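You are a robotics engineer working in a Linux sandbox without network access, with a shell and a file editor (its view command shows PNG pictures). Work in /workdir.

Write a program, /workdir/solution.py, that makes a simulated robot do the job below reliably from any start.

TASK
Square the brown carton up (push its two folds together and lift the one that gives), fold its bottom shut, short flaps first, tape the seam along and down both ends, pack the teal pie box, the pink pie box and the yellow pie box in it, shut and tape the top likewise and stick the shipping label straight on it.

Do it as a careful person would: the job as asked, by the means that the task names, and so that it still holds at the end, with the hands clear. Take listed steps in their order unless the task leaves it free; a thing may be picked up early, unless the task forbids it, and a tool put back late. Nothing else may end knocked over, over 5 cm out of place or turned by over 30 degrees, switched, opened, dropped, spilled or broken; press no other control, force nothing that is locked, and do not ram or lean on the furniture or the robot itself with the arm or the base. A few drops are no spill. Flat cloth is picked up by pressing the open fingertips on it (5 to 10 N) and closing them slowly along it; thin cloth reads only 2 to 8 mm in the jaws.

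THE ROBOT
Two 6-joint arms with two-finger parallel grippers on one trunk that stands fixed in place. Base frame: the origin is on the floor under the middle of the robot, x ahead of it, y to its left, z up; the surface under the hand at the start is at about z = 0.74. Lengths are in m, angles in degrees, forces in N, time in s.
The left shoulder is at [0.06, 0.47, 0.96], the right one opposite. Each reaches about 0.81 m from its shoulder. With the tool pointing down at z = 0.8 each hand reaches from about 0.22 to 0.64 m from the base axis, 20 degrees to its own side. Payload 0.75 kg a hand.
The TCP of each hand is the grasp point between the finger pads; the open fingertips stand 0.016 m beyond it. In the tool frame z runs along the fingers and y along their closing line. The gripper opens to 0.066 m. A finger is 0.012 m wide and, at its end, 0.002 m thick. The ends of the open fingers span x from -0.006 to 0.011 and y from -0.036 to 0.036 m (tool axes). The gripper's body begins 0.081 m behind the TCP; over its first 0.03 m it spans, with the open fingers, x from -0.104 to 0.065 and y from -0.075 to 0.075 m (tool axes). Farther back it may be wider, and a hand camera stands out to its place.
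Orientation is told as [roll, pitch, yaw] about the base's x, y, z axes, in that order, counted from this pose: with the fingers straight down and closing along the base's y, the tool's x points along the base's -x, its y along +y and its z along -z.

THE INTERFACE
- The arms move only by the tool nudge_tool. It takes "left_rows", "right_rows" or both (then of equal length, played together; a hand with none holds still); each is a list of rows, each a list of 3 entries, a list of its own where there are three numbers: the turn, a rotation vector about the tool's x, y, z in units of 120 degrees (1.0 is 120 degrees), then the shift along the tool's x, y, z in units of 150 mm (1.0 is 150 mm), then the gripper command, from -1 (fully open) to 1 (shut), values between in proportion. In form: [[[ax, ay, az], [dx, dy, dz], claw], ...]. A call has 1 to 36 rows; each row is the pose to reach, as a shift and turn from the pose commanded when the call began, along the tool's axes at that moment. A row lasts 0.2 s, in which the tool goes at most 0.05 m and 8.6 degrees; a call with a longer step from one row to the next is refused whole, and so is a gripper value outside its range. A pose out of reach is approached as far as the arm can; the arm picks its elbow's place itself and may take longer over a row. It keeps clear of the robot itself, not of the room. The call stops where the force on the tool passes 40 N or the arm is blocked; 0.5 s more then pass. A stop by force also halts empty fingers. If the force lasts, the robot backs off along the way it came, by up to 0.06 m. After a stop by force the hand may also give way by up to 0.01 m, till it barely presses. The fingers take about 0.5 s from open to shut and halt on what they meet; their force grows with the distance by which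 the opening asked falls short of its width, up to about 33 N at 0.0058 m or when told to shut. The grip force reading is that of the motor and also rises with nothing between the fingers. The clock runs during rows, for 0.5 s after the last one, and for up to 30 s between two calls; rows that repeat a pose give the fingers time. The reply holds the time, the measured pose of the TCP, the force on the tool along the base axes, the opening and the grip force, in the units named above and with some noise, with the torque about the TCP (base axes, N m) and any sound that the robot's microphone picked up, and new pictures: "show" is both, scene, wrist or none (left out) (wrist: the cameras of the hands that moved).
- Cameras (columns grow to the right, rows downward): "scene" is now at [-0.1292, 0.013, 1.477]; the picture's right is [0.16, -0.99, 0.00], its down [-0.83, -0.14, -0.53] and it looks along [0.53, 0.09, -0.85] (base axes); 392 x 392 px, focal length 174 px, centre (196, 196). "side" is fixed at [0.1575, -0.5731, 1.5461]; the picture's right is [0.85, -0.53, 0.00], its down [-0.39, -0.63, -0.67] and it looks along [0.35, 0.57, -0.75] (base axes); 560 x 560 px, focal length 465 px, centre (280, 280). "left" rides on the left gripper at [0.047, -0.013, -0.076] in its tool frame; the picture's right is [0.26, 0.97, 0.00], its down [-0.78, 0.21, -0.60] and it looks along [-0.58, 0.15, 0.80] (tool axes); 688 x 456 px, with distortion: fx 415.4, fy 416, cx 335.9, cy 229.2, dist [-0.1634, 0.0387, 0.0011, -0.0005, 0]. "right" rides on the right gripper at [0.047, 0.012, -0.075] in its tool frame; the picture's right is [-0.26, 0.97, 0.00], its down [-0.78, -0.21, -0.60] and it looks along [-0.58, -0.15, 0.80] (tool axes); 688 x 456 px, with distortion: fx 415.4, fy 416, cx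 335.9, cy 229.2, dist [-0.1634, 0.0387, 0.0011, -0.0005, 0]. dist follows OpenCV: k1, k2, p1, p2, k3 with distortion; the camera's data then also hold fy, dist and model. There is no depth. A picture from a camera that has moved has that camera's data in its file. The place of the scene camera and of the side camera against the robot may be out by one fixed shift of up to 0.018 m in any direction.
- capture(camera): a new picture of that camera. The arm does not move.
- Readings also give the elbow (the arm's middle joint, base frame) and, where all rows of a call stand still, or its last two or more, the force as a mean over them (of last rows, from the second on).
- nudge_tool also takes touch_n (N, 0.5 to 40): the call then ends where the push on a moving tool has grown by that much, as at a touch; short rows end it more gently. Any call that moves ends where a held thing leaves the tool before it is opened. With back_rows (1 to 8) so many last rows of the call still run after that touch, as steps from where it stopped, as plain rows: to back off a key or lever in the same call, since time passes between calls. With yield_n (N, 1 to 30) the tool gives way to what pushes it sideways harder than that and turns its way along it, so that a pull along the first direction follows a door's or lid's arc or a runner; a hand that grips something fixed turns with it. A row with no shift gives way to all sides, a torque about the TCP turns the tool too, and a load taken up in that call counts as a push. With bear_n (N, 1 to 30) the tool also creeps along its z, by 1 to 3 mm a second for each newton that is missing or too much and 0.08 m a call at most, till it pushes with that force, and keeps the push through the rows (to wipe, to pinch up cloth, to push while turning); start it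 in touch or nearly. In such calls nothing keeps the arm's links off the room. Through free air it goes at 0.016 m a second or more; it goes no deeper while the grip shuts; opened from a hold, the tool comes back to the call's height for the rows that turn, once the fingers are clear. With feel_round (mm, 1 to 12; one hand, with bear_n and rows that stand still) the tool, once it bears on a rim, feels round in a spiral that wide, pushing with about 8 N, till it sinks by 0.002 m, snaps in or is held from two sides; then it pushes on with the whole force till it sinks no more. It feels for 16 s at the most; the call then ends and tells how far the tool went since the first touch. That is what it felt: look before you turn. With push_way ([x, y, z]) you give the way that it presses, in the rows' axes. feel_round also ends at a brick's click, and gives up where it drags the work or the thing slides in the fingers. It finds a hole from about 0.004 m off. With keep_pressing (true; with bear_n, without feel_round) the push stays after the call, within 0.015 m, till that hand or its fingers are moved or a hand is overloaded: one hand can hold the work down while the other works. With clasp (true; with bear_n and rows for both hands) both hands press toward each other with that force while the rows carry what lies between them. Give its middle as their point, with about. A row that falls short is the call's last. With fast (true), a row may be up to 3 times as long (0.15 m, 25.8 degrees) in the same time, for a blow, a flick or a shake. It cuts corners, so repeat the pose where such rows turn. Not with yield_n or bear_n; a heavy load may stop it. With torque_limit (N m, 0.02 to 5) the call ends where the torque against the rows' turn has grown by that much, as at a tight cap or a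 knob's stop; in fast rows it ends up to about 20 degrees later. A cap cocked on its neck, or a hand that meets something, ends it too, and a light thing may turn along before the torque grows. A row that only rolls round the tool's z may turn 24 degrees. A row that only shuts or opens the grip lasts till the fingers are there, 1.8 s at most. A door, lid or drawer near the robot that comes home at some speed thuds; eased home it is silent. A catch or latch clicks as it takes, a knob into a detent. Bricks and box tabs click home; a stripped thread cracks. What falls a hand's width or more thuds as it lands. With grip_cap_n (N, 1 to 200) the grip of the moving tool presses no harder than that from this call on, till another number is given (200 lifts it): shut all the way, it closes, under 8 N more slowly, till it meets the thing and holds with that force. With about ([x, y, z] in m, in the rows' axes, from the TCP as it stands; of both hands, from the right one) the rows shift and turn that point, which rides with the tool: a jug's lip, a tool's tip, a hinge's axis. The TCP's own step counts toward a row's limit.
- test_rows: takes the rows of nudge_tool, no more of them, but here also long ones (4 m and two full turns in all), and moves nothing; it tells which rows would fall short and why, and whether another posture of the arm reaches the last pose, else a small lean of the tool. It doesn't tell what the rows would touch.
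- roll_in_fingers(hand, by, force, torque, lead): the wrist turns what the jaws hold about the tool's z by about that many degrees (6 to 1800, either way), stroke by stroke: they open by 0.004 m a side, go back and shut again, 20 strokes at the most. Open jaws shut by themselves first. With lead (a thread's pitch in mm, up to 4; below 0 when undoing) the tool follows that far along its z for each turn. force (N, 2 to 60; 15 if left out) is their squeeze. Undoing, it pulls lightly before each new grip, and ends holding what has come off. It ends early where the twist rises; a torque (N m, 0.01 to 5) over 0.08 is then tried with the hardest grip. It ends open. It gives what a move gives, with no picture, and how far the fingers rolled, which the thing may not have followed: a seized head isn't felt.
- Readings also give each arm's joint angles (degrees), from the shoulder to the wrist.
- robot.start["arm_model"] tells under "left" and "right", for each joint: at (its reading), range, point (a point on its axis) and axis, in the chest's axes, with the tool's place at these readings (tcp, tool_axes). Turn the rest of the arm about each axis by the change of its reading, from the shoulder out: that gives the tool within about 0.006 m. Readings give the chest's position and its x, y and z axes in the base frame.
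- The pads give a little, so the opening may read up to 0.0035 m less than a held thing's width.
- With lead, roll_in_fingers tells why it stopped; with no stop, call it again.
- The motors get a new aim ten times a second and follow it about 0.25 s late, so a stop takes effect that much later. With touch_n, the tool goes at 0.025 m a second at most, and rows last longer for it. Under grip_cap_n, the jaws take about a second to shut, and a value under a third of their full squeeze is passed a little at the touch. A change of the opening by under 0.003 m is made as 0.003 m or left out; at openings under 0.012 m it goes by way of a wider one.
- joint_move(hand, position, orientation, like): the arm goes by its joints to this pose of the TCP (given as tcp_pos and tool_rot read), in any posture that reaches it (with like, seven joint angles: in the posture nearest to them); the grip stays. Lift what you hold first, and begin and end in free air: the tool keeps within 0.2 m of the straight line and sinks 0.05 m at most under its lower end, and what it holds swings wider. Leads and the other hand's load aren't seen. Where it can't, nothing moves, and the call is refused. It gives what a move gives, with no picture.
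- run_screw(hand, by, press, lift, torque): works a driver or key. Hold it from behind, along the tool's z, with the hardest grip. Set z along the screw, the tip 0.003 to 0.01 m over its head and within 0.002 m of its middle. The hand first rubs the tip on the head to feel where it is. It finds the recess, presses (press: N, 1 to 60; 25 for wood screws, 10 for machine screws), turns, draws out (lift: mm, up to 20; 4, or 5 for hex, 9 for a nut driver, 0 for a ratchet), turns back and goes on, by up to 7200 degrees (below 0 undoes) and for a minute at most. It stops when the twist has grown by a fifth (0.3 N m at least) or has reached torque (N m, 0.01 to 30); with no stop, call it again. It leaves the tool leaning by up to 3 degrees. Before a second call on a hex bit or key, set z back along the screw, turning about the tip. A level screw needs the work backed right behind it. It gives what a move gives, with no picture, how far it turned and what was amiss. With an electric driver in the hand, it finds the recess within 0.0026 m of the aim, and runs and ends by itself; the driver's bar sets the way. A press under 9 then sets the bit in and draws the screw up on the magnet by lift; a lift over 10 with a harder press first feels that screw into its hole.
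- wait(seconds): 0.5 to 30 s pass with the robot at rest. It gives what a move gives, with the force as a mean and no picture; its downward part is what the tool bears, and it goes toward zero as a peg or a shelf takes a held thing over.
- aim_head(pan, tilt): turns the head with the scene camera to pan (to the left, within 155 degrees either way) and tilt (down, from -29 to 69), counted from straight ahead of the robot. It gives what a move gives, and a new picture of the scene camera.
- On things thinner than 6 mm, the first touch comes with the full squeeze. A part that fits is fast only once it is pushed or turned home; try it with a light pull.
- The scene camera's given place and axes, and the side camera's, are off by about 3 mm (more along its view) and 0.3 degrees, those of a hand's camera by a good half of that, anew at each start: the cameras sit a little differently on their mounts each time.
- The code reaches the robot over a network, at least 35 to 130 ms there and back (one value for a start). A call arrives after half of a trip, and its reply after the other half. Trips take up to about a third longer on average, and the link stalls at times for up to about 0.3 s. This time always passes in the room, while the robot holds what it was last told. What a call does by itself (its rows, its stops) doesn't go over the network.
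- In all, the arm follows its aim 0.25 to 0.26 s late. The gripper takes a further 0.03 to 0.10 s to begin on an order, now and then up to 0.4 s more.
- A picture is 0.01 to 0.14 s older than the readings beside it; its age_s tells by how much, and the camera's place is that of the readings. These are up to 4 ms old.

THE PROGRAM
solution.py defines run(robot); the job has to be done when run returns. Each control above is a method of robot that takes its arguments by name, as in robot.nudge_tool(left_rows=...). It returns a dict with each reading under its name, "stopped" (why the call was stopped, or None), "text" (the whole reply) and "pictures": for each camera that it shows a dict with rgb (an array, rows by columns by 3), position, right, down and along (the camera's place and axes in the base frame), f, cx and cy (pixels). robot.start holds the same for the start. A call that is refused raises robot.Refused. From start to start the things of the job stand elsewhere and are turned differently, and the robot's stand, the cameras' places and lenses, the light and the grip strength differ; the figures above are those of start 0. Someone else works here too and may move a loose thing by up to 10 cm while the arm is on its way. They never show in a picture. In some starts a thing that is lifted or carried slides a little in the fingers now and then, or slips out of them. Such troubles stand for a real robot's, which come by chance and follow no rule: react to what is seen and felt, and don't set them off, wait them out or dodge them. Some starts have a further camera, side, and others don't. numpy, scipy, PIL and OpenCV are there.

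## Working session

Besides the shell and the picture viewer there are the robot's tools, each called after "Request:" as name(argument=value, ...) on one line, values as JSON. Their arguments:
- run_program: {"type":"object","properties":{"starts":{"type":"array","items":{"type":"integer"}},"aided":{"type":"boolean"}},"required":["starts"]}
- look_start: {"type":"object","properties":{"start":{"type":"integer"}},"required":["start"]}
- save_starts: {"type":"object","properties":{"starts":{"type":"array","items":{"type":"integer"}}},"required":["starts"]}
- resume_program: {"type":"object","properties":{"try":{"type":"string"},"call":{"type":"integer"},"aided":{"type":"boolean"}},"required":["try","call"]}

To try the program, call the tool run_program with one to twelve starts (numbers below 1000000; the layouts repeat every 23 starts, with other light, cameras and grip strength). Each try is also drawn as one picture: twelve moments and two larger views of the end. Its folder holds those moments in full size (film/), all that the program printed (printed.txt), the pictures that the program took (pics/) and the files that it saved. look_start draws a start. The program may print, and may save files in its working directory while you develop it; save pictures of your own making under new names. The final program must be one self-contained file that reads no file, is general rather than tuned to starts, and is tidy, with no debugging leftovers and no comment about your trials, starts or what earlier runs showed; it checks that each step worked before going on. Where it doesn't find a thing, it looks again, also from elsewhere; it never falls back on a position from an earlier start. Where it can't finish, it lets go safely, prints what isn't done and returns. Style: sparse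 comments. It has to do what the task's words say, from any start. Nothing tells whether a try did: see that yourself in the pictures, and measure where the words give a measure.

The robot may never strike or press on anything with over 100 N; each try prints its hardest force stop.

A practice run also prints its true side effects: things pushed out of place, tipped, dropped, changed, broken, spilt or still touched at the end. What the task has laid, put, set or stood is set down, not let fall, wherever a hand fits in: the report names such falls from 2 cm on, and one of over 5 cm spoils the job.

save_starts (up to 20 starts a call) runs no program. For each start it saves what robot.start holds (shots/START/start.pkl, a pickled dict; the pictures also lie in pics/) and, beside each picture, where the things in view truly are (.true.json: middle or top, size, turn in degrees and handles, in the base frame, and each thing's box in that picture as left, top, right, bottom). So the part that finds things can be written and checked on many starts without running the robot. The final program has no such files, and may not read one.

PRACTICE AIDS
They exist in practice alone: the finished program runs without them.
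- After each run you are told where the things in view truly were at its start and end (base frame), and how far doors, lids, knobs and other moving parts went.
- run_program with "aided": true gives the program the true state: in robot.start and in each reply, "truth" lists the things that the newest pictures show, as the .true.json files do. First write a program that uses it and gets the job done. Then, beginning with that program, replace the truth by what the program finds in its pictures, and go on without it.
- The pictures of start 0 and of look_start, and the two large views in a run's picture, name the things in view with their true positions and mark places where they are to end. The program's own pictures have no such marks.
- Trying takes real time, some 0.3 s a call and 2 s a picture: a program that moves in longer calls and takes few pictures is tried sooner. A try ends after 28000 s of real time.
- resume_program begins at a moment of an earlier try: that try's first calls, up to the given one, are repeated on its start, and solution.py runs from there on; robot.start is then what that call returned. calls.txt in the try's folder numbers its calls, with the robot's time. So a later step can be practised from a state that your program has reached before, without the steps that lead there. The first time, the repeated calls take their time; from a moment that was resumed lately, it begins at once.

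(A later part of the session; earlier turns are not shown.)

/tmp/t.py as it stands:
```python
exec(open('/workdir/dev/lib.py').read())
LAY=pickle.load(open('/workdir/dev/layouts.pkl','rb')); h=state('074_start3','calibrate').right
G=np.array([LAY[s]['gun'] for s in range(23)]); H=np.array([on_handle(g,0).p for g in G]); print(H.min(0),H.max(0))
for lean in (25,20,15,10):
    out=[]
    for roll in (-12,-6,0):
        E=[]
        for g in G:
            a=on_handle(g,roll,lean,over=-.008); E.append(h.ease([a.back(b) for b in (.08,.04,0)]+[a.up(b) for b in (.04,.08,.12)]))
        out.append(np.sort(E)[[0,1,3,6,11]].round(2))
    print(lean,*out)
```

```bash
cd /workdir && cat src/j_tape.py
```

```text
# ---------------------------------------------------------------- taping

ROLLER = 0.012


class Grip:
    """How the gun sits in the right hand: the fingers' pitch, and the TCP's place along and over the handle."""

    def __init__(self, pitch=55, along=-0.191, over=-0.002):
        self.values = pitch, along, over
        self.R, self.p = from_rpy((0, -pitch, 0)) @ about(Z, 180), np.array([along, 0.033, over])

    def parts(self, aim):
        axes = aim.R @ self.R.T
        return gun_parts(aim.p - axes @ self.p, axes.T)

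    def load(self, hand):
        outline = np.concatenate([*gun_parts(ZERO, np.eye(3)), box((-ROLLER, ROLLER), (-ROLLER, 0.03), (-0.026, 0.026))])
        hand.carry(4.5, (outline - self.p) @ self.R, ([-0.13, 0.045, 0] - self.p) @ self.R, -self.p @ self.R)

    def rolling(self, carton, along, height, lean, F=ZERO):
        """The roller's middle over the seam, with the handle leaning ahead."""
        forward, ahead = -Z * cos(lean) - carton.a * sin(lean), carton.a * cos(lean) - Z * sin(lean)
        axes = np.column_stack([forward, -ahead, -carton.far])
        return Aim(carton.at(along, 0, height) + axes @ self.p, axes @ self.R, 0, F)


def on_handle(gun, roll, lean, along=-0.189, over=0.0):
    axes = about(Z, gun[2])
    R = axes @ about(X, roll) @ from_rpy((0, -lean, 0)) @ about(Z, 180)
    return Aim(np.r_[gun[:2], GUN_LEVEL] + axes @ [along, 0.033, over], R, 0.04)


def handle_tilts(bot, gun):
    """The fingers' tilts across and along the handle that keep the wrist off its limits and its straight posture."""
    def merit(tilts):
        aim = on_handle(gun, *tilts)
        ease = bot.right.ease([aim.back(by) for by in (0.08, 0.04, 0)] + [aim.up(by) for by in (0.04, 0.08, 0.12)])
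        return min(ease, 0.46) - 0.003 * tilts[0] + 0.004 * tilts[1]

    return max(((roll, lean) for roll in (-12, -6, 0, 6, 12) for lean in (25, 20, 15, 10)), key=merit)


def holds_gun(bot):
    return bot.right.w == 0 and 0.017 < bot.right.width < 0.032


def take_gun(bot):
    """Lifts the gun with a grip that lets its nose swing down, which keeps the wrist bent while taping."""
    for _ in range(3):
        find_gun(bot)
        tilts = handle_tilts(bot, bot.gun)
        aim = on_handle(bot.gun, *tilts)
        bot.travel('right', aim.back(0.1).opened(0.066), [aim.back(0.05), aim, aim.up(0.04), aim.up(0.08), aim.up(0.12)])
        closer = fit(lying_gun, bot.gun, (0.006, 0.006, 2), [bot.view('right')], BROWN, (0.012, 0.006, 0.003))
        if closer.match > 0.4:
            bot.gun = closer.values
            break
    else:
        raise Trouble('the tape gun was not seen from close by')
    aim = on_handle(bot.gun, *tilts)
    bot.go(right=aim.back(0.05))
    bot.go(step=0.015, hold=1, right=aim)
    bot.settle('right', within=0.002)
    bot.grip('right', 0, 4, grip_cap_n=19)
    need(holds_gun(bot), 'the fingers missed the handle of the tape gun')
    if bot.gun_home is None:
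        bot.gun_home = bot.gun
    del bot.things['gun']
    Grip().load(bot.right)
    bot.go(step=0.012, hold=4, right=bot.right.aim.up(0.15))
    bot.grip('right', 0, 2, grip_cap_n=200)


def measure_grip(bot):
    """The cameras tell where the gun has come to rest in the fingers."""
    views = [bot.view('right'), bot.view('scene')]
    views[0].hidden *= 0
    found = fit(lambda values: Grip(*values).parts(bot.right.now), Grip().values, (8, 0.008, 0.006), views, RED,
                (0.03, 0.015, 0.008, 0.004, 0.002))
    pitch, _, over = found.values
    need(found.match > 0.35 and 40 < pitch < 62 and abs(over) < 0.01, 'the tape gun sits badly in the fingers')
    return Grip(*found.values)


def find_fallen_gun(bot):
    """Finds the gun by its handle; its roll tells which way it points and which side is up (1 or -1)."""
    spots = [bot.right.now.p[:2], (0.47, -0.5), (0.42, -0.32), (0.6, -0.32), (0.58, -0.1), (0.36, 0.04), (0.55, -0.65)]
    handle = seek(bot, 'right', HANDLE, spots, short=0.06)
    handle = seek(bot, 'right', HANDLE, [handle[:2], handle[:2] - [0.08, 0]], reach=0.12)
    view, middle = bot.view('right'), np.r_[handle[:2], GUN_LEVEL]
    coloured = (evidence(view, BROWN) > 0.5) > view.silhouette(view.ahead(bot.carton.parts()))

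    def roll_seen(pose):
        axes = level(*pose)
        return (coloured * view.silhouette(gun_parts(middle + np.dot([0.23, -0.033, 0], axes), axes)[:1])).sum()

    return middle, *max(product((handle[2], handle[2] + 180), (1, -1)), key=roll_seen)


def by_handle_end(nose, yaw, flip, rise, lean):
    """The hand at the end of the handle, which rises from the nose that rests on the table."""
    return Aim(nose + 0.258 * (Z * sin(rise) - heading(yaw) * cos(rise)), leaning(lean, yaw, True, flip), 0)


def recover_gun(bot):
    """Lets a gun that has fallen hang by the end of its handle, and lays it right side up in its place."""
    hand, home = bot.right, bot.gun_home
    middle, yaw, side = find_fallen_gun(bot)
    nose = np.r_[home[:2], TABLE + 0.004] + np.dot([0.012, 0.033, 0], level(home[2]))
    if side == 1 and abs(nearest(yaw - home[2], 0)) < 15 and norm((middle + 0.242 * heading(home[2]) - nose)[:2]) < 0.025:
        return
    end = np.r_[(middle - 0.016 * heading(yaw))[:2], TABLE + 0.024]
    lifted = end + 0.3 * Z - heading(bearing(end - hand.arm.shoulder)) * max(0, norm((end - hand.arm.shoulder)[:2]) - 0.47)

    def merit(grasp):
        R = leaning(grasp[0], yaw, True, grasp[1])
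        low, high = Aim(end, R), Aim(lifted, R)
        room = clearance(hand.balls(hand.posture(low)), bot.obstacles('table'))
        return hand.reaches(high) + min(room, 0.03) * 30 + min(hand.ease([low, high]), 0.5) - abs(grasp[0]) / 300

    lean, flip = max(product((0, -15, 15, -30, 30), (1, -1)), key=merit)
    aim = Aim(end, leaning(lean, yaw, True, flip), 0.05)
    bot.travel('right', aim.back(0.08), [aim, Aim(lifted, aim.R)])
    bot.go(step=0.015, hold=1, right=aim)
    bot.settle('right', within=0.003)
    bot.grip('right', 0, 4, grip_cap_n=14)
    need(holds_gun(bot), 'the fingers missed the handle of the fallen tape gun')
    hand.carry(3, box((-0.1, 0.1), (-0.1, 0.1), (-0.26, -0.1)) @ aim.R, -0.1 * Z @ aim.R)
    bot.go(step=0.015, right=Aim(lifted, aim.R, 0))
    lying = partial(by_handle_end, nose, home[2], side * flip)
    way = sweep_of(lying, [(72, 30), (45, 10), (6.5, -5)], 0.012)
    bot.travel('right', lying(72, 30).up(0.04), way)
    bot.go(step=0.008, right=way[0])
    hand.carry(2)
    bot.follow(right=way)
    hand.carry()
    bot.grip('right', 0.045, grip_cap_n=200)
    bot.go(right=hand.aim.back(0.08))
    raise Trouble('the tape gun fell and has been laid back')


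def return_gun(bot, grip=Grip()):
    """Lays the gun where it was taken from; it comes down nose first and levels itself in the fingers."""
    hand, home = bot.right, bot.gun_home
    if not holds_gun(bot):
        return bot.release('right')
    roll, lean = handle_tilts(bot, home)
    aim = on_handle(home, roll, lean + 3, *grip.values[1:]).opened(0)
    bot.travel('right', aim.up(0.16), [aim.up(0.08), aim.up(0.04), aim, aim.back(0.04), aim.back(0.08)])
    bot.go(step=0.02, right=aim.up(0.13))
    hand.weight = 2
    bot.go(step=0.008, right=aim.up(0.02))
    hand.carry()
    bot.go(step=0.005, hold=1, right=aim.up(0.003))
    bot.grip('right', 0.04)
    bot.go(right=hand.aim.back(0.08))
    bot.gun, bot.gun_home, bot.things['gun'] = home, None, gun_blocks(home)


def fetch_gun(bot, tries=3):
    """Brings the gun over the carton while the left hand stays where it is; returns how it sits in the fingers."""
    course = [Grip().rolling(bot.carton, *key)
              for key in ((-0.14, 0.035, 0), (-0.12, -0.05, -12), (0, 0.015, 10), (0.12, -0.05, 60))]
    holding = bot.left.aim
    try:
        take_gun(bot)
        bot.travel('right', course[0], course)
        bot.settle('right', limit=0.03)
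        return measure_grip(bot)
    except Trouble as trouble:
        return_gun(bot)
        need(tries > 1, str(trouble))
        bot.go(left=holding)
        return fetch_gun(bot, tries - 1)


def steadying(carton, down=0.0):
    return tip(carton.at(0.03, 0.058, 0.005), leaning(48, carton.yaw + 102, True), 0.05, -down * Z)


def run_tape(bot, grip):
    """Rolls up one end, along the seam and down the other end; the corners are rounded in the air."""
    carton = bot.carton
    wall, top = LONG / 2 + BOARD + ROLLER, BOARD / 2 + ROLLER
    roller = partial(grip.rolling, carton)

    def roll_end(end, start, stop, lean):
        """The gun twists in the fingers as it is pressed on; the wrist makes up for that."""
        force, holding = -4.4 * end * carton.a, bot.left.aim
        first, last = (roller(end * wall, height, lean, force) for height in (start, stop))
        twist = spin(np.copysign(0.07, np.cross(first.R[:, 2], first.R @ bot.right.point) @ force))
        first, last = (replace(aim, R=aim.R @ twist) for aim in (first, last))
        low = first.up(-0.008)
        bot.go(step=0.015, right=low.pushing().moved(0.022 * end * carton.a))
        bot.settle('right', limit=0.03)
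        bot.go(step=0.004, hold=1, right=low.pushing(0.3 * force), left=holding.pushing(holding.F - 0.5 * force))
        [inward] = bot.touch(right=low.up(-bot.right.beyond(first)[2]))
        bot.go(step=0.004, hold=2, right=last.moved(inward))
        bot.go(turn=3, hold=1, right=roller(end * (wall + 0.005), stop, lean), left=holding)

    bot.go(right=roller(-wall - 0.02, -0.01, -5))
    leans = [lean for lean in (-12, -9, -6) if bot.right.reaches(roller(-wall - 0.005, -0.008, lean), 0.3)]
    roll_end(-1, -0.054, -0.008, min(leans, default=-3))
    bot.go(step=0.008, right=roller(-wall - 0.006, top + 0.014, 0))
    bot.go(step=0.008, right=roller(-0.097, top + 0.012, 0))
    bot.settle('right', limit=0.03)
    [down] = bot.touch(right=roller(-0.097, top, 0, -5 * Z))
    force = 0.4 * carton.a - 5.3 * Z
    bot.go(step=0.006, turn=3, right=roller(0, top, 10, force).moved(down))
    bot.withdraw(0.015, left=0.015 * Z)
    bot.go(left=steadying(carton).up(0.03))
    bot.go(left=steadying(carton))
    bot.go(hold=1, left=steadying(carton, 10))
    bot.go(step=0.006, hold=1, right=roller(0.098, top, 10, force).moved(down))
    bot.go(right=roller(0.1, top + 0.008, 10).moved(down))
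    bot.go(step=0.008, turn=5, right=roller(wall + 0.014, top + 0.006, 58).moved(down))
    roll_end(1, -0.014, -0.06, 62)
    away = [(0.005, -0.06, 62), (0.015, -0.058, 55), (0.03, -0.056, 40), (0.055, -0.04, 30), (0.07, 0, 25),
            (0.07, 0.04, 25), (0.04, 0.09, 20)]
    bot.follow(right=sweep_of(lambda out, *rest: roller(wall + out, *rest), away, 0.01, 3))
    bot.withdraw(0.03, left=0.02 * Z)
    bot.go(left=bot.left.aim.moved(0.06 * Z + 0.12 * heading(carton.yaw - 60)), right=roller(0.05, 0.13, 10))


def taped(bot):
    """Looks whether the tape holds the flaps and runs along the whole seam and down both ends."""
    views = look(bot, *HANDS)
    carton = bot.carton
    if not carton.shut:
        return False
    bot.face('right', carton.at(-LONG / 2, 0, -0.03), 0.25, 70, 32)
    views.append(bot.view('right'))
    spots = [(carton.at(along, 0, BOARD / 2), Z) for along in np.linspace(-0.093, 0.093, 19)]
    spots += [(carton.at(end * (LONG / 2 + BOARD), 0, -down), end * carton.a)
              for end in (-1, 1) for down in (0.014, 0.028, 0.042)]
    return all(any(view.stripe(TAPE, *spot, carton.far) for view in views) for spot in spots)


def shut_and_tape(bot):
    if not bot.carton.shut:
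        shut_long_flaps(bot)
    elif taped(bot):
        return
    else:
        hold_flaps(bot)
        look(bot, 'right')
    grip = fetch_gun(bot)
    grip.load(bot.right)
    try:
        still_there(bot)
        run_tape(bot, grip)
    finally:
        return_gun(bot, grip)
    need(taped(bot), 'the tape is not complete')
```

```bash
cd /workdir && cat src/f_bot.py src/e_things.py && cat dev/hooks.py dev/m2.py dev/t.py
```

```text
# ---------------------------------------------------------------- the robot in its room

def box(*spans):
    return block(ZERO, np.eye(3), *spans)


def gap(points, corners):
    """Signed distances from points to a block."""
    edges = corners[[4, 2, 1]] - corners[0]
    sizes = np.linalg.norm(edges, axis=1)
    local = (points - corners[0]) @ (edges / sizes[:, None]).T
    beyond = np.maximum(-local, local - sizes)
    return np.linalg.norm(beyond.clip(0), axis=-1) + beyond.max(-1).clip(max=0)


def clearance(balls, blocks):
    centres, radii = balls
    return min((gap(centres, corners) - radii).min() for corners in blocks)


AWAY = {name: Aim(np.array([0.36, 0.45 * side, 1.08]), from_rpy(ZERO), 0.066) for name, side in zip(HANDS, (1, -1))}


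class Bot(Mover):
    """Looks with the cameras and moves round the things that it knows of."""

    def __init__(self, robot):
        super().__init__(robot)
        self.head, self.white = np.zeros(6), {}
        self.edge = self.carton = self.before = self.gun = self.gun_home = self.label = None
        self.pies, self.packed = {}, []
        self.things = {'robot': [box((-0.5, 0.16), (-0.7, 0.7), (0, 0.825))],
                       'table': [box((0.18, 1.2), (-1, 1), (0, TABLE))],
                       'leaflet': [box((0.72, 1.2), (-0.45, 0.05), (0, 1.0))],
                       'unknown': [box((0.18, 1.2), (-1, 1), (0, 0.82))]}

    def snap(self, name):
        arms = self.left.bodies() + self.right.bodies()
        picture = self.robot.capture(camera=name)['pictures'][name]
        view = View(name, picture, arms, self.hands[name].reading if name in HANDS else None)
        self.place(view)
        return view

    def place(self, view):
        hand = self.hands.get(view.name)
        view.place(hand.mount if hand else self.head, hand)

    def view(self, name):
        view = self.snap(name)
        view.balance(self.white[name])
        if name == 'scene':
            view.hidden[view.silhouette([box((self.edge, self.edge), (-1, 1), (TABLE - 0.25, TABLE))]) > 0] = 1
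        return view

    def face(self, name, target, distance, turn=0, tilt=-20):
        """Points a hand's camera at the target, from as steeply above it as the hand can get."""
        hand = self.hands[name]
        for aim in (hand.viewing(target, turn, t, 0, distance) for t in range(tilt, 60, 6)):
            if hand.reaches(aim, 0.2) and self.room(hand, hand.posture(aim)) > 0.03:
                return self.travel(name, aim)
        raise Trouble('the %s hand cannot get a view' % name)

    def touch(self, depth=0.004, **aims):
        """Presses along each aim's force, and returns for each hand the step from its aim to the surface."""
        ways = {name: unit(aim.F) for name, aim in aims.items()}
        self.go(step=0.003, hold=1, **{name: aim.moved(ways[name] * depth) for name, aim in aims.items()})
        return [way * (way @ self.hands[name].beyond(aims[name])) for name, way in ways.items()]

    def withdraw(self, by=0.07, **shifts):
        """Takes the force off the hands, then moves each by its shift and lifts it."""
        self.go(**{name: self.hands[name].aim.pushing() for name in shifts})
        self.go(**{name: self.hands[name].aim.moved(shift) for name, shift in shifts.items()})
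        self.go(**{name: self.hands[name].aim.up(by) for name in shifts})

    def release(self, name):
        """Lets go and lifts the hand off the work."""
        hand = self.hands[name]
        hand.carry()
        if self.room(hand, hand.q) < 0.03 or hand.F.any():
            free = hand.now.opened(min(0.066, max(hand.w, hand.width + 0.012)))
            for aim in (free, free.back(0.05), free.back(0.05).up(0.08)):
                with suppress(Trouble):
                    self.go(step=0.015, hold=1, **{name: aim})

    def obstacles(self, *but):
        blocks = [corners for name, thing in self.things.items() if name not in but for corners in thing]
        return blocks + (self.carton.parts() if self.carton and 'carton' not in but else [])

    def room(self, hand, q):
        """How far the arm in the posture q stays from everything."""
        centres, radii = balls = hand.balls(q)
        others, sizes = (self.right if hand is self.left else self.left).balls()
        apart = np.linalg.norm(centres[::3, None] - others[::2], axis=-1) - radii[::3, None] - sizes[::2]
        return min(clearance(balls, self.obstacles()), apart.min() - 0.02)

    def travel(self, name, aim, then=()):
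        """Goes to an aim through free air, in a posture that suits the aims that follow."""
        hand = self.hands[name]
        goal = hand.posture(aim, then)
        need(hand.arm.solve(aim.p, aim.R, goal)[1] > -1, 'the %s hand cannot reach its place' % name)

        def raised(q, by):
            p, R = hand.arm.pose(q)
            inward = unit((hand.arm.shoulder - p) * [1, 1, 0])
            options = [hand.arm.solve(p + by * (Z + share * inward), R, q)[0] for share in (0.4, 0.6, 0.8, 1)]
            return max((v for v in options if hand.arm.room(v)[3:].min() > 0), key=lambda v: min(v[2], 0.7), default=q)

        def margin(route):
            legs = zip([hand.q] + route, route)
            return min(self.room(hand, q) for a, b in legs for q in np.linspace(a, b, 2 + int(abs(b - a).max() / 0.1)))

        enough = min(0.03, self.room(hand, hand.q), self.room(hand, goal)) - 0.004
        routes = [[goal]]
        for by in (0.06, 0.12, 0.2):
            first, last = raised(hand.q, by), raised(goal, by)
            routes += [[first, goal], [last, goal], [first, last, goal]]
        routes.append([first, hand.posture(AWAY[name]), last, goal])
        for q in next((route for route in routes if margin(route) > enough), None) or max(routes, key=margin):
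            self.swing(hand, q, aim.w if q is goal else None)
        if hand.lost or abs(hand.q - hand.joints).max() > 0.04:
            self.jump(hand, goal)
        if aim.w is not None and aim.w != hand.w:
            self.grip(name, aim.w, 1)


# ---------------------------------------------------------------- the other things

GUN_LEVEL, PIE_LEVEL, LABEL_LEVEL = TABLE + 0.033, TABLE + 0.022, TABLE + 0.075
LABEL_LENGTH, LABEL_BAND = 0.114, 0.019


def level(yaw, side=1):
    return heading(yaw), side * heading(yaw + 90), Z


def gun_parts(roller, axes):
    """Roll and handle. From the roller's middle the axes run forward, toward the roll and along the roller."""
    ring = [(0.0545 * cos(a) - 0.1045, 0.0545 * sin(a) + 0.06, z) for a in range(0, 360, 20) for z in (-0.025, 0.024)]
    bar = [(u, 0.033 + w * s, z * t) for w, z in ((0.0114, 0.007), (0.009, 0.0118), (0.004, 0.014))
           for u in (-0.2945, -0.1645) for s in (-1, 1) for t in (-1, 1)]
    return [roller + np.array(points) @ np.array(axes) for points in (ring, bar)]


def lying_gun(values):
    return gun_parts(np.r_[values[:2], GUN_LEVEL], level(values[2]))


def lying_handle(values):
    """The gun's handle, from its middle."""
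    handle = gun_parts(ZERO, level(values[2]))[1]
    return [handle - handle.mean(0) + np.r_[values[:2], GUN_LEVEL - 0.006]]


def pie_parts(values, bottom=-0.018):
    return [block(np.r_[values[:2], PIE_LEVEL], level(values[2]), (-0.059, 0.059), (-0.024, 0.024), (bottom, 0.018))]


def pie_lid(values):
    """A pie box is recognised by its lid, since its sides may lie in deep shade."""
    return pie_parts(values, 0.017)


def label_parts(values):
    """The label's white part, from the middle of its free edge."""
    z = values[3] if len(values) > 3 else LABEL_LEVEL
    return [block(np.r_[values[:2], z], level(values[2]), (0, LABEL_LENGTH - LABEL_BAND), (-0.038, 0.038), (-0.0002, 0))]


def gun_blocks(values):
    spans = [((-0.16, -0.05), (0.005, 0.115), (0, 0.06)), ((-0.165, 0.012), (-0.015, 0.05), (0, 0.06)),
             ((-0.295, -0.165), (0.022, 0.044), (0, 0.047))]
    return [block(np.r_[values[:2], TABLE], level(values[2]), *span) for span in spans]


def feeder_blocks(label):
    return [block(np.r_[label[:2], TABLE], level(label[2]), *span) for span in
            (((0.02, 0.145), (-0.06, 0.06), (0, 0.075)), ((0, 0.02), (-0.038, 0.038), (0.055, 0.075)))]


@dataclass(frozen=True)
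class Kind:
    """What a thing looks like: shape(x, y, yaw), its tint, its yaws, how much room is round it and how well it has to match."""
    name: str
    shape: object
    tint: Tint
    yaws: range
    rim: float = 0.006
    match: float = 0.33


FLAT = Kind('flat carton', lambda values: Lying(*values, 2).parts(), BROWN, range(-175, 0, 8))
GUN = Kind('tape gun', lying_gun, BROWN, range(-60, 61, 10))
HANDLE = Kind('fallen tape gun', lying_handle, RED, range(0, 180, 8))
LABEL = Kind('label', label_parts, WHITE, range(-50, 51, 10), 0.012, 0.6)
PIES = {name: Kind(name + ' pie box', pie_lid, tint, range(0, 180, 15)) for name, tint in PIE_TINTS.items()}


def find(view, kind, middle, reach, ignore=()):
    """Searches the table within reach of a point, but not the parts to be ignored; returns (x, y, yaw) or None."""
    top = np.concatenate(kind.shape(ZERO))[:, 2].max()
    region = block(np.r_[middle[:2], 0], np.eye(3), (-reach, reach), (-reach, reach), (TABLE, top))
    inside = view.silhouette([region]) > view.silhouette(view.ahead(ignore))
    votes = np.where(inside, evidence(view, kind.tint), -1).astype(np.float32)
    place = middle
    for limit in (reach, 0.02):
        score, place = search(view, votes, kind.shape, [(*place[:2], yaw) for yaw in kind.yaws], limit, kind.rim)
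    found = fit(kind.shape, place, [0.02, 0.02, 8], [view], kind.tint, (0.012, 0.006, 0.003, 0.002))
    shown = view.inside(view.pixel(np.concatenate(kind.shape(found.values)))).mean()
    sure = score > 0.5 and found.match > kind.match and shown > 0.7 and (found.doubt < [0.004, 0.004, 3]).all()
    return found.values if sure else None


def table_edge(view):
    """Where the table begins, ahead of the robot."""
    points = grid(0.15, 0.42, -0.55, 0.3, 0.004) + Z * TABLE
    pixels = view.pixel(points)
    plain = (abs(sample(view.share(BROWN), pixels)) < 0.05) & (sample(view.light, pixels) > 1.9)
    rows = plain.mean(1)
    steps = [rows[i:i + 4].min() - rows[i - 4:i].min() for i in range(4, len(rows) - 4)]
    return points[4 + int(np.argmax(steps)), 0, 0]



# ======================= DEV HOOKS =======================
import pickle, time, glob, os, traceback
np.set_printoptions(precision=4, suppress=True, linewidth=200)
DRY = globals().get('DRY', False)
_LOG = open('log.txt', 'w'); _CALLS = open('moves.txt', 'w')
FRESH = set(); QUIET = [0]; SCORES = []; LASTFIT = [None]; NC = [0]; LAST = [None]; TRUTH = {}; T0 = time.time(); TAG = ['start']
def log(*a): print('c%d' % NC[0], *a, file=_LOG, flush=True)
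class Spy:
    def __init__(s, r): s.r = r; s.start = r.start; s.Refused = r.Refused
    def __getattr__(s, k):
        def f(**a):
            try: rep = getattr(s.r, k)(**a)
            except s.r.Refused as e: NC[0] += 1; log('REFUSED', k, e); raise
            NC[0] += 1; LAST[0] = rep
            if k == 'nudge_tool' and TAG[0] != 'calibrate' and not DRY: print(NC[0], [f.lineno for f in traceback.extract_stack()[-7:-1] if f.name not in ('call', 'send', 'run', 'follow', 'go')], *['%s %s F%s w%.4f q%s' % (h[0], rep[h + '_tcp_pos'], rep[h + '_wrist_force'], rep[h + '_width'], ','.join('%.0f' % x for x in np.delete(rep[h + '_joint angles'], 2))) for h in HANDS if h + '_rows' in a], file=_CALLS, flush=True)
            if rep.get('stopped'): log('STOP', rep['stopped'])
            extra = [l for l in rep['text'].split('\n') if l and not l.startswith(('left', 'right', 'chest', 'head', 't:', 'pictures', 'stop'))]
            if extra and k != 'capture': log('  TEXT', [e[:150] for e in extra])
            if k == 'capture':
                T = {}
                for t in rep.get('truth', []): T.setdefault(t['name'].replace('brown carton', 'C').strip(), []).append(t)
                al=getattr(BOTS[0],'align',None)
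                for t in sum(T.values(),[]) if al else []:
                    if 'centre' in t: t['centre']=about(Z,al[1])@(t['centre']-al[0])+al[2]
                    if 'yaw' in t: t['yaw']+=al[1]
                TRUTH.update(T); FRESH.update(T); s.seen = T
            return rep
        return f
_snap = Bot.snap
BOTS = [None]
def snap(self, name):
    BOTS[0] = self
    v = _snap(self, name)
    if not DRY:
        os.makedirs('v', exist_ok=True); d = dict(v.__dict__); d['rgb'] = cv2.imencode('.png', v.rgb)[1]; d.pop('hidden')
        pickle.dump(dict(view=d, truth=self.robot.seen, white=self.white, carton=self.carton and self.carton.values), open('v/%04d_%s_%s.pkl' % (NC[0], TAG[0], name), 'wb'))
    return v
Bot.snap = snap
def pack_state(o):
    if isinstance(o, (Hand, Arm, Lying, Standing, View)) or type(o).__name__ in ('Grip',): return ('@', type(o).__name__, pack_state(o.__dict__))
    if isinstance(o, dict): return {k: pack_state(v) for k, v in o.items()}
    return o
def unpack_state(o):
    if isinstance(o, tuple) and len(o) == 3 and isinstance(o[0], str) and o[0] == '@':
        c = globals()[o[1]]; x = c.__new__(c); x.__dict__.update(unpack_state(o[2])); return x
    if isinstance(o, dict): return {k: unpack_state(v) for k, v in o.items()}
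    return o
def keep(bot, name):
    if name == 'calibrate' and 'C' in TRUTH: t = TRUTH['C'][0]; bot.align = np.r_[t['centre'][:2], 0], bot.carton.yaw - t['yaw'], np.r_[bot.carton.values[:2], 0]
    log('KEEP', name, 'real %.0f' % (time.time() - T0))
    pickle.dump((NC[0], pack_state({k: v for k, v in bot.__dict__.items() if k not in ('robot', 'left', 'right')})), open(name + '.state', 'wb'))
def restore(robot, run, name):
    n, d = pickle.load(open(glob.glob('/workdir/runs/%s*/%s.state' % (run, name))[0], 'rb')); NC[0] = n
    bot = Bot.__new__(Bot); bot.__dict__.update(unpack_state(d)); bot.left, bot.right = bot.hands['left'], bot.hands['right']; bot.robot = robot
    return bot
_fit = fit
def fit(shape, guess, spread, views, *a, **k):
    t = time.time(); f = _fit(shape, guess, spread, views, *a, **k)
    LASTFIT[0] = f
    QUIET[0] or log('  FIT', ''.join(v.name[0] for v in views), f.values[:8].round(4), 'sd', f.doubt[:8].round(4) if len(guess) < 9 else '', 'm%.2f n %d %.1fs' % (f.match, f.count, time.time() - t)); return f
def true_carton(bot):
    """(x, y, yaw, corner, flaps) as the truth has it, in the terms of bot.carton."""
    T = {k[1:].strip(): v[0] for k, v in TRUTH.items() if k[0] == 'C' and k in FRESH}
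    walls = [T[k]['now'] for k in ('left wall', 'right wall') if k in T] or [180 - T[k]['now'] for k in ('back wall',) if k in T]
    if not walls: return None
    th = np.mean(walls); e = np.array([-cos(th), sin(th), 0]); A, B = [], []
    M = {'': -0.0765 * e, 'back wall': 0.0765 * e, 'left wall': X * 0.1067, 'right wall': -X * 0.1067}
    for k, m in M.items():
        if k in T: A.append(m); B.append(T[k]['centre'])
        for end, sg in (('top', 1), ('bottom', -1)):
            f = (k.split()[0] if k else 'front') + ' %s flap' % end
            if f in T:
                an = T[f]['now']; lg = k in ('', 'back wall'); n = unit(m * Y) if lg else np.sign(m[0]) * np.array([sin(th), cos(th), 0])
                A.append(m + Z * sg * ((0.0505 if lg else 0.0465) + 0.038 * cos(an)) - n * 0.038 * sin(an)); B.append(T[f]['centre'])
    if len(A) < 4: return None
    A, B = np.array(A), np.array(B); R = Rotation.align_vectors(B - B.mean(0), A - A.mean(0))[0].as_matrix(); c = B.mean(0) - R @ A.mean(0)
    fl = lambda w, end: T.get('%s %s flap' % (w, end), {}).get('now', np.nan)
    if abs(R[2, 2]) < 0.9: p = c + R @ M['']; return np.r_[p[:2], nearest(bearing(-R[:, 0]), -90), th, R[2, 1]]
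    end = 'bottom' if R[2, 2] < 0 else 'top'; inv = R[2, 2] < 0
    s = Standing(*c[:2], bearing(R[:, 0]), th if inv else 180 - th, *[fl(w, end) for w in (('back', 'front') if inv else ('front', 'back')) + ('left', 'right')], inverted=inv)
    return np.r_[s.facing(bot.carton.yaw).values, abs(R[2, 2])]
def short(v): return None if v is None else ' '.join('%.0f' % (x * (1000 if i < 2 else 1)) if abs(x) > 1 or i < 2 or x == 0 else '%.2f' % x for i, x in enumerate(v))
_look = look; _refit = refit; _misfit = misfit; _find = find; _touch = Bot.touch; _need = need
def refit(views, guess):
    QUIET[0] = 1; s, c = _refit(views, guess); QUIET[0] = 0; SCORES.append('%.2f' % s); return s, c
def look(bot, *n, **k):
    SCORES.clear(); FRESH.clear(); old = bot.carton.values
    try: return _look(bot, *n, **k)
    finally: log('look', TAG[0], 's' + ','.join(SCORES), '| exp', short(old), '| got', short(bot.carton.values), '| true', DRY or short(true_carton(bot)))
_shifted = shifted
def shifted(*a):
    m = _shifted(*a); m > 0.002 and log('  shifted %.3f' % m); return m
def find(view, kind, *a):
    QUIET[0] = 1; r = _find(view, kind, *a); QUIET[0] = 0; t = None
    if kind is GUN and 'red tape gun' in FRESH: e = TRUTH['red tape gun'][0]; t = np.r_[(e['centre'] + about(Z, e['yaw']) @ [.1425, -.05, 0])[:2], e['yaw']]
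    if kind is LABEL and 'shipping label' in FRESH: e = TRUTH['shipping label'][0]; t = np.r_[(e['centre'] - heading(e['yaw'] + 90) * 0.057)[:2], e['yaw'] + 90]
    if 'pie' in kind.name and 'pie box' in FRESH and r is not None: e = min(TRUTH['pie box'], key=lambda e: norm(r[:2] - e['centre'][:2])); t = np.r_[e['centre'][:2], nearest(e['yaw'], r[2], 180)]
    log('find', kind.name, short(r), 'm%.2f' % LASTFIT[0].match, '| err', None if t is None or r is None else short(r - t)); return r
def touch(self, *a, **k):
    r = _touch(self, *a, **k); log('  touch', {n[0]: round(float(o @ unit(k[n].F)) * 1e3, 1) for n, o in zip(k, r)}); return r
Bot.touch = touch
_taped = taped; _look_inside = look_inside; _return_gun = return_gun
def taped(bot):
    r = _taped(bot); log('taped', r); return r
def look_inside(bot):
    _look_inside(bot); C = bot.carton
    log('inside', bot.packed, [[int(1e3 * (t['centre'] - C.at(0, 0, -HEIGHT)) @ e) for e in (C.a, C.far, Z)] for t in TRUTH.get('pie box', []) if not DRY and norm((t['centre'] - C.top)[:2]) < .12])
def return_gun(bot, *a):
    import sys; e = sys.exc_info()[1]
    if e: log('GUN TROUBLE', str(e)[:100])
    _return_gun(bot, *a)
_lot = label_on_top
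def label_on_top(bot):
    r = _lot(bot); C = bot.carton; t = TRUTH.get('shipping label', [None])[0]
    r and log('on top', short(r), '| true', t and not DRY and short([(t['centre'] - C.top) @ C.a, (t['centre'] - C.top) @ C.far, nearest(t['yaw'] + 90 - C.yaw, 0, 180)])); return r
NAMES = 'calibrate find_things square_up turn_over fold_bottom_shorts bring_to_work shut_and_tape turn_back open_for_packing pack_pies ready_top fold_top_shorts stick_label'.split()
class Stop(BaseException): pass
LASTSTAGE = [None]; TROUBLES = [0, 99]; SKIP = [0]
def _wrap(name, f):
    def wrapped(bot):
        n = name.replace('fold_', '').replace('_and_', '_') + ('2' if len(bot.packed) == 3 and name in ('bring_to_work', 'shut_and_tape') else ''); TAG[0] = n; c = NC[0]
        f(bot)
        if NC[0] > c: keep(bot, n)
        if n == LASTSTAGE[0]: raise Stop
    return wrapped
for _n in NAMES: globals()[_n] = _wrap(_n, globals()[_n])
_retreat = retreat
def retreat(bot):
    import sys; e = sys.exc_info()[1]
    log('TROUBLE', TAG[0], str(e)[:110], [f.lineno for f in traceback.extract_tb(e.__traceback__) if f.lineno > 1050 and f.name not in ('attempt', 'wrapped')]); TROUBLES[0] += 1
    if not DRY:
        for c in ('scene', 'side'):
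            try: bot.robot.capture(camera=c)
            except Exception: pass
    if DRY or TROUBLES[0] >= TROUBLES[1]: raise Stop
    _retreat(bot)
def stages(bot, phase=0, last=None, troubles=3, skip=0):
    LASTSTAGE[0] = last; TROUBLES[1] = troubles; P = dict(list(phases().items())[phase:]); k = next(iter(P)); P[k] = P[k][skip:]
    try: work(bot, P)
    except Stop: pass
    except Exception: log(traceback.format_exc())
_go = Mover.go
def go(s, *a, **k):
    _go(s, *a, **k); h = s.right
    if h.weight > 4 and 'right' in k and norm(h.F[:2]) > 1 and not DRY:
        s.snap('scene'); pickle.dump((h.now.p, h.now.R, h.aim.p, h.aim.R, h.width, s.carton.values), open('v/%04d.now' % NC[0], 'wb'))
Mover.go = go
_st = shut_and_tape
def shut_and_tape(bot):
    with suppress(Trouble): _st(bot)
    V = {'now10': lambda c: (steadying(c), 10),
         'pad': lambda c: (tip(c.at(0.03, 0.045, 0.002), leaning(35, c.yaw + 115), 0.06, y=0.03), 9),
         'flip': lambda c: (tip(c.at(0.03, 0.05, 0.004), leaning(33, c.yaw + 110, True, -1), 0.05), 9),
         'steep': lambda c: (tip(c.at(0.06, 0.04, 0.003), leaning(22, c.yaw + 140, True), 0.05), 9),
         'seam': lambda c: (tip(c.at(0.04, 0.0, 0.004), leaning(36, c.yaw + 160, True), 0.06), 9)}
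    for name, f in list(V.items())[:3]:
        try:
            c = bot.carton; hold, down = f(c)
            bot.travel('left', hold.up(0.03)); bot.go(step=0.01, left=hold); bot.go(hold=1, left=hold.pushing(-down * Z))
            push = tip(c.at(LONG / 2 + BOARD + 0.002, 0, -0.025), leaning(25, c.yaw + 180), 0)
            bot.travel('right', push.moved(0.02 * c.a + 0.05 * Z)); bot.go(right=push.moved(0.015 * c.a)); bot.settle('right')
            [z] = bot.touch(right=push.pushing(-1.5 * c.a)); out = []; l0 = bot.left.tip
            for F in (3, 4, 5, 6, 7, 8):
                a = push.moved(z).pushing(-F * c.a)
                bot.go(hold=2, right=a.moved(-0.001 * F * c.a), left=hold.pushing(-down * Z + 0.6 * F * c.a))
                d = -bot.right.beyond(a) @ c.a; out.append('%d:%.0f/%.0f' % (F, d * 1e3, (l0 - bot.left.tip) @ c.a * 1e3))
                if d > 0.007: break
            log('RAMP', name, ' '.join(out))
            bot.withdraw(0.07, right=0.02 * c.a, left=0.01 * Z); look(bot, *HANDS)
        except Trouble as e:
            log('RAMP', name, e); bot.release('left'); bot.release('right')
    raise Stop
def run(robot): stages(Bot(Spy(robot)), troubles=1)
```

```bash
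cd /workdir && cat src/g_survey.py
```

```text
# ---------------------------------------------------------------- survey and calibration

HEAD_AIMS = (-6, 38), (-12, 50), (4, 46)
CALIBRATION_VIEWS = {
    'left': [(-50, 20, 10, 0.36), (-40, 20, 30, 0.33), (-50, 20, -80, 0.27), (-30, 20, -100, 0.31), (10, 20, 40, 0.3),
             (40, 20, 0, 0.35), (70, 20, 100, 0.35)],
    'right': [(80, 20, 0, 0.41), (100, -40, -10, 0.27), (10, -15, -90, 0.27), (-20, 20, -10, 0.34), (-70, 20, -30, 0.36),
              (-100, -50, -80, 0.34), (-30, -5, 100, 0.26)]}


def find_flat(view):
    return find(view, FLAT, (0.5, -0.15), 0.33)


def survey(bot):
    """Finds the table's edge and the flat carton with the scene camera."""
    for name in HANDS:
        bot.travel(name, AWAY[name])
    for pan, tilt in HEAD_AIMS:
        bot.call('aim_head', pan=pan, tilt=tilt)
        view = bot.snap('scene')
        bot.white['scene'] = table_white([view])
        view.balance(bot.white['scene'])
        bot.edge = table_edge(view)
        place = find_flat(view)
        if place is not None:
            bot.carton = Lying(*place, 2)
            return view
    raise Trouble('the flat carton was not found')


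def calibration_views(bot, hand):
    views = []
    for how in CALIBRATION_VIEWS[hand.name]:
        aim = hand.viewing(bot.carton.at(0, 0.18, 0) + Y * (0.08 if hand is bot.left else -0.02), *how)
        inward = unit((hand.arm.shoulder - aim.p) * [1, 1, 0])
        for slid in (aim.moved(inward * by) for by in np.arange(0, 0.13, 0.02)):
            if hand.reaches(slid, 0.15) and bot.room(hand, hand.posture(slid)) > 0.03:
                bot.travel(hand.name, slid)
                bot.grip(hand.name, hand.w, 1)
                views.append(bot.snap(hand.name))
                break
    bot.travel(hand.name, AWAY[hand.name])
    bot.white[hand.name] = table_white(views)
    for view in views:
        view.balance(bot.white[hand.name])
    return views


def solve_calibration(bot, views):
    """Fits the joints' offsets and the mounts of arms and cameras so that all views agree on the flat carton."""
    def shape(values):
        bot.head = values[3:9]
        for hand, own in zip(bot.hands.values(), values[9:].reshape(2, 14)):
            hand.q = hand.q + own[:6] - hand.offset
            hand.offset, hand.mount, hand.arm.base = own[:6], own[6:12], rot((*own[12:], 0))
        for view in views:
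            bot.place(view)
        return FLAT.shape(values[:3])

    def mount(shift, turn):
        return np.r_[[shift] * 3, np.radians([turn] * 3)]

    arm = np.r_[np.radians([0.7, 0.4, 0.4, 2, 2, 2]), mount(0.002, 0.15), np.radians([0.3, 0.3])]
    found = fit(shape, np.r_[bot.carton.values[:3], np.zeros(34)], np.r_[0.02, 0.02, 3, mount(0.012, 0.3), arm, arm],
                views, BROWN, (0.045, 0.025, 0.012, 0.006, 0.003, 0.002), 0.0003)
    shape(found.values)
    return found


def calibrate(bot):
    before = survey(bot)
    views = [view for hand in bot.hands.values() for view in calibration_views(bot, hand)]
    after = bot.view('scene')
    place = find_flat(after)
    need(place is not None and abs((place - bot.carton.values[:3]) / [0.003, 0.003, 1]).max() < 1, 'the carton was moved')
    found = solve_calibration(bot, [before, after] + views)
    need(found.match > 0.7, 'the cameras do not agree on the carton')
    bot.carton, bot.edge, bot.before = Lying(*found.values[:3], 2), table_edge(after), after


def seek(bot, name, kind, spots, tilt=-20, reach=0.26, short=0.0):
    """Looks for a thing with a hand's camera, at one spot after the other or somewhat short of it."""
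    for x, y in spots:
        bot.face(name, np.array([x - short, y, TABLE + 0.03]), 0.42, tilt=tilt)
        place = find(bot.view(name), kind, (x, y), reach, bot.carton.parts())
        if place is not None:
            return place
    raise Trouble('the %s was not found' % kind.name)


def find_gun(bot):
    bot.gun = seek(bot, 'right', GUN, [(0.5, -0.52), (0.5, -0.62), (0.55, -0.42), (0.42, -0.45)], short=0.08)
    bot.things['gun'] = gun_blocks(bot.gun)


def find_label(bot):
    bot.label = seek(bot, 'left', LABEL, [(0.66, 0.13), (0.62, 0.24), (0.62, 0.02)], 20, 0.2)
    bot.things['feeder'] = feeder_blocks(bot.label)


def note_pies(bot, spot, reach):
    """Notes the unpacked pie boxes that the left camera shows round a spot, and returns their colours."""
    view, seen = bot.view('left'), set()
    for colour in PIES:
        place = None if colour in bot.packed else find(view, PIES[colour], spot, reach, bot.carton.parts())
        if place is not None:
            bot.pies[colour], bot.things[colour] = place, pie_parts(place)
            seen.add(colour)
    return seen


def find_pies(bot):
    wanted = set(PIES) - set(bot.packed)
    for spot in ((0.44, 0.2), (0.42, 0.29), (0.42, 0.08), (0.52, 0.2), (0.34, 0.2), (0.45, -0.1)):
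        bot.face('left', np.r_[spot, PIE_LEVEL], 0.42)
        wanted -= note_pies(bot, spot, 0.24)
        if not wanted:
            return
    raise Trouble('the %s pie box was not found' % min(wanted))


def find_things(bot):
    find_gun(bot)
    find_pies(bot)
    find_label(bot)
    bot.things.pop('unknown', None)


# ---------------------------------------------------------------- looking at the carton

def refit(views, guess):
    """The carton that the views show near the guess, and a score up to 1."""
    found = fit(lambda values: guess.like(*values).parts(), guess.values, guess.spread, views, BROWN, wobble=0.003)
    carton = guess.like(*found.values)
    parts = carton.parts()
    whole = [view for view in views if view.depth(np.concatenate(parts)).min() > 0.02]
    return found.match - 2 * np.mean([misfit(view, parts, BROWN) for view in whole]), carton


def flap_scores(view, flaps, others):
    """How well each of the flaps fills the carton's silhouette, and how clearly its rim shows."""
    votes = evidence(view, BROWN) * (view.hidden == 0) * ~grown(view.silhouette(others), 0.002 * view.scale)
    shade, scores = np.log(view.light), []
    for flap in flaps:
        rim = np.linspace(flap[2:4].mean(0), flap[6:].mean(0), 30)
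        pixels = view.pixel(rim)
        across = unit(pixels[-1] - pixels[0])[::-1] * [1, -1] * view.blur / 2
        contrast = np.ptp(sample(shade, np.array([pixels - across, pixels, pixels + across])), axis=0)
        shown = view.inside(pixels) & (sample(view.hidden, pixels[None])[0] < 0.3) & ~view.screened(rim, others)
        filled = votes[view.silhouette([flap]) > 0].sum() / view.scale ** 2
        scores.append(np.mean((np.minimum(contrast / 0.3, 1) - 0.4) * shown) + filled / 0.004)
    return np.array(scores)


def scan_flaps(views, carton, expected):
    """Turns one flap after the other to where the views show it."""
    flaps = list(carton.flaps)
    for i in (FAR, NEAR, LEFT, RIGHT):
        if i in (LEFT, RIGHT) and max(flaps[FAR], flaps[NEAR]) > 25:
            flaps[i] = 89
            continue
        angles = np.arange(0 if carton.inverted or i in (LEFT, RIGHT) else -60, 91, 2)
        choices = [carton.with_flaps(*flaps[:i], angle, *flaps[i + 1:]).parts() for angle in angles]
        turned = [parts.pop(3 * i + 1) for parts in choices]
        scores = sum(flap_scores(view, turned, choices[0]) for view in views)
        flaps[i] = angles[np.argmax(scores - 0.5 * np.tanh(abs(angles - expected[i]) / 30))]
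    return carton.with_flaps(*flaps)


def recognise(views, guess):
    score, carton = refit(views, guess)
    for _ in range(2):
        if isinstance(carton, Standing) and score > 0:
            other = scan_flaps(views, carton, guess.flaps)
            if abs(np.subtract(other.flaps, carton.flaps)).max() < 4:
                return score, other
            score, carton = refit(views, other)
    return score, carton


def look(bot, *names, also=()):
    """Measures the carton with the scene camera and those of the named hands, which move off it for that."""
    for name in sorted(names, key=lambda name: norm(bot.hands[name].tip - bot.carton.centre)):
        bot.face(name, bot.carton.centre, 0.42, -21 if name == 'left' else 32, 5)
    views = [bot.view(name) for name in ('scene', *names)]
    results = [recognise(views, bot.carton)]
    if results[0][0] < 0.6:
        votes = evidence(views[0], BROWN)
        for guess in [bot.carton, *bot.carton.variants(), *also]:
            places = [(guess.x, guess.y, guess.yaw + by) for by in range(-45, 46, 9)]
            place = search(views[0], votes, lambda values: guess.like(*values).parts(), places, 0.15, 0.008)[1]
            results.append(recognise(views, guess.like(*place)))
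    score, carton = max(results, key=lambda result: result[0])
    need(score > 0.3, 'the carton was not recognised')
    bot.carton, bot.before = carton, views[0]
    return views


def shifted(before, after, parts):
    """How much better the carton's earlier picture fits somewhere else than where it was."""
    pattern, votes = (evidence(view, BROWN) * (view.hidden == 0) for view in (before, after))
    pattern *= grown(before.silhouette(parts), 4)
    scores = cv2.matchTemplate(np.pad(votes, 30), pattern, cv2.TM_CCORR)
    return (scores.max() - scores[30, 30]) / abs(pattern).sum()


def still_there(bot):
    need(shifted(bot.before, bot.view('scene'), bot.carton.parts()) < 0.02, 'the carton has been moved')
```

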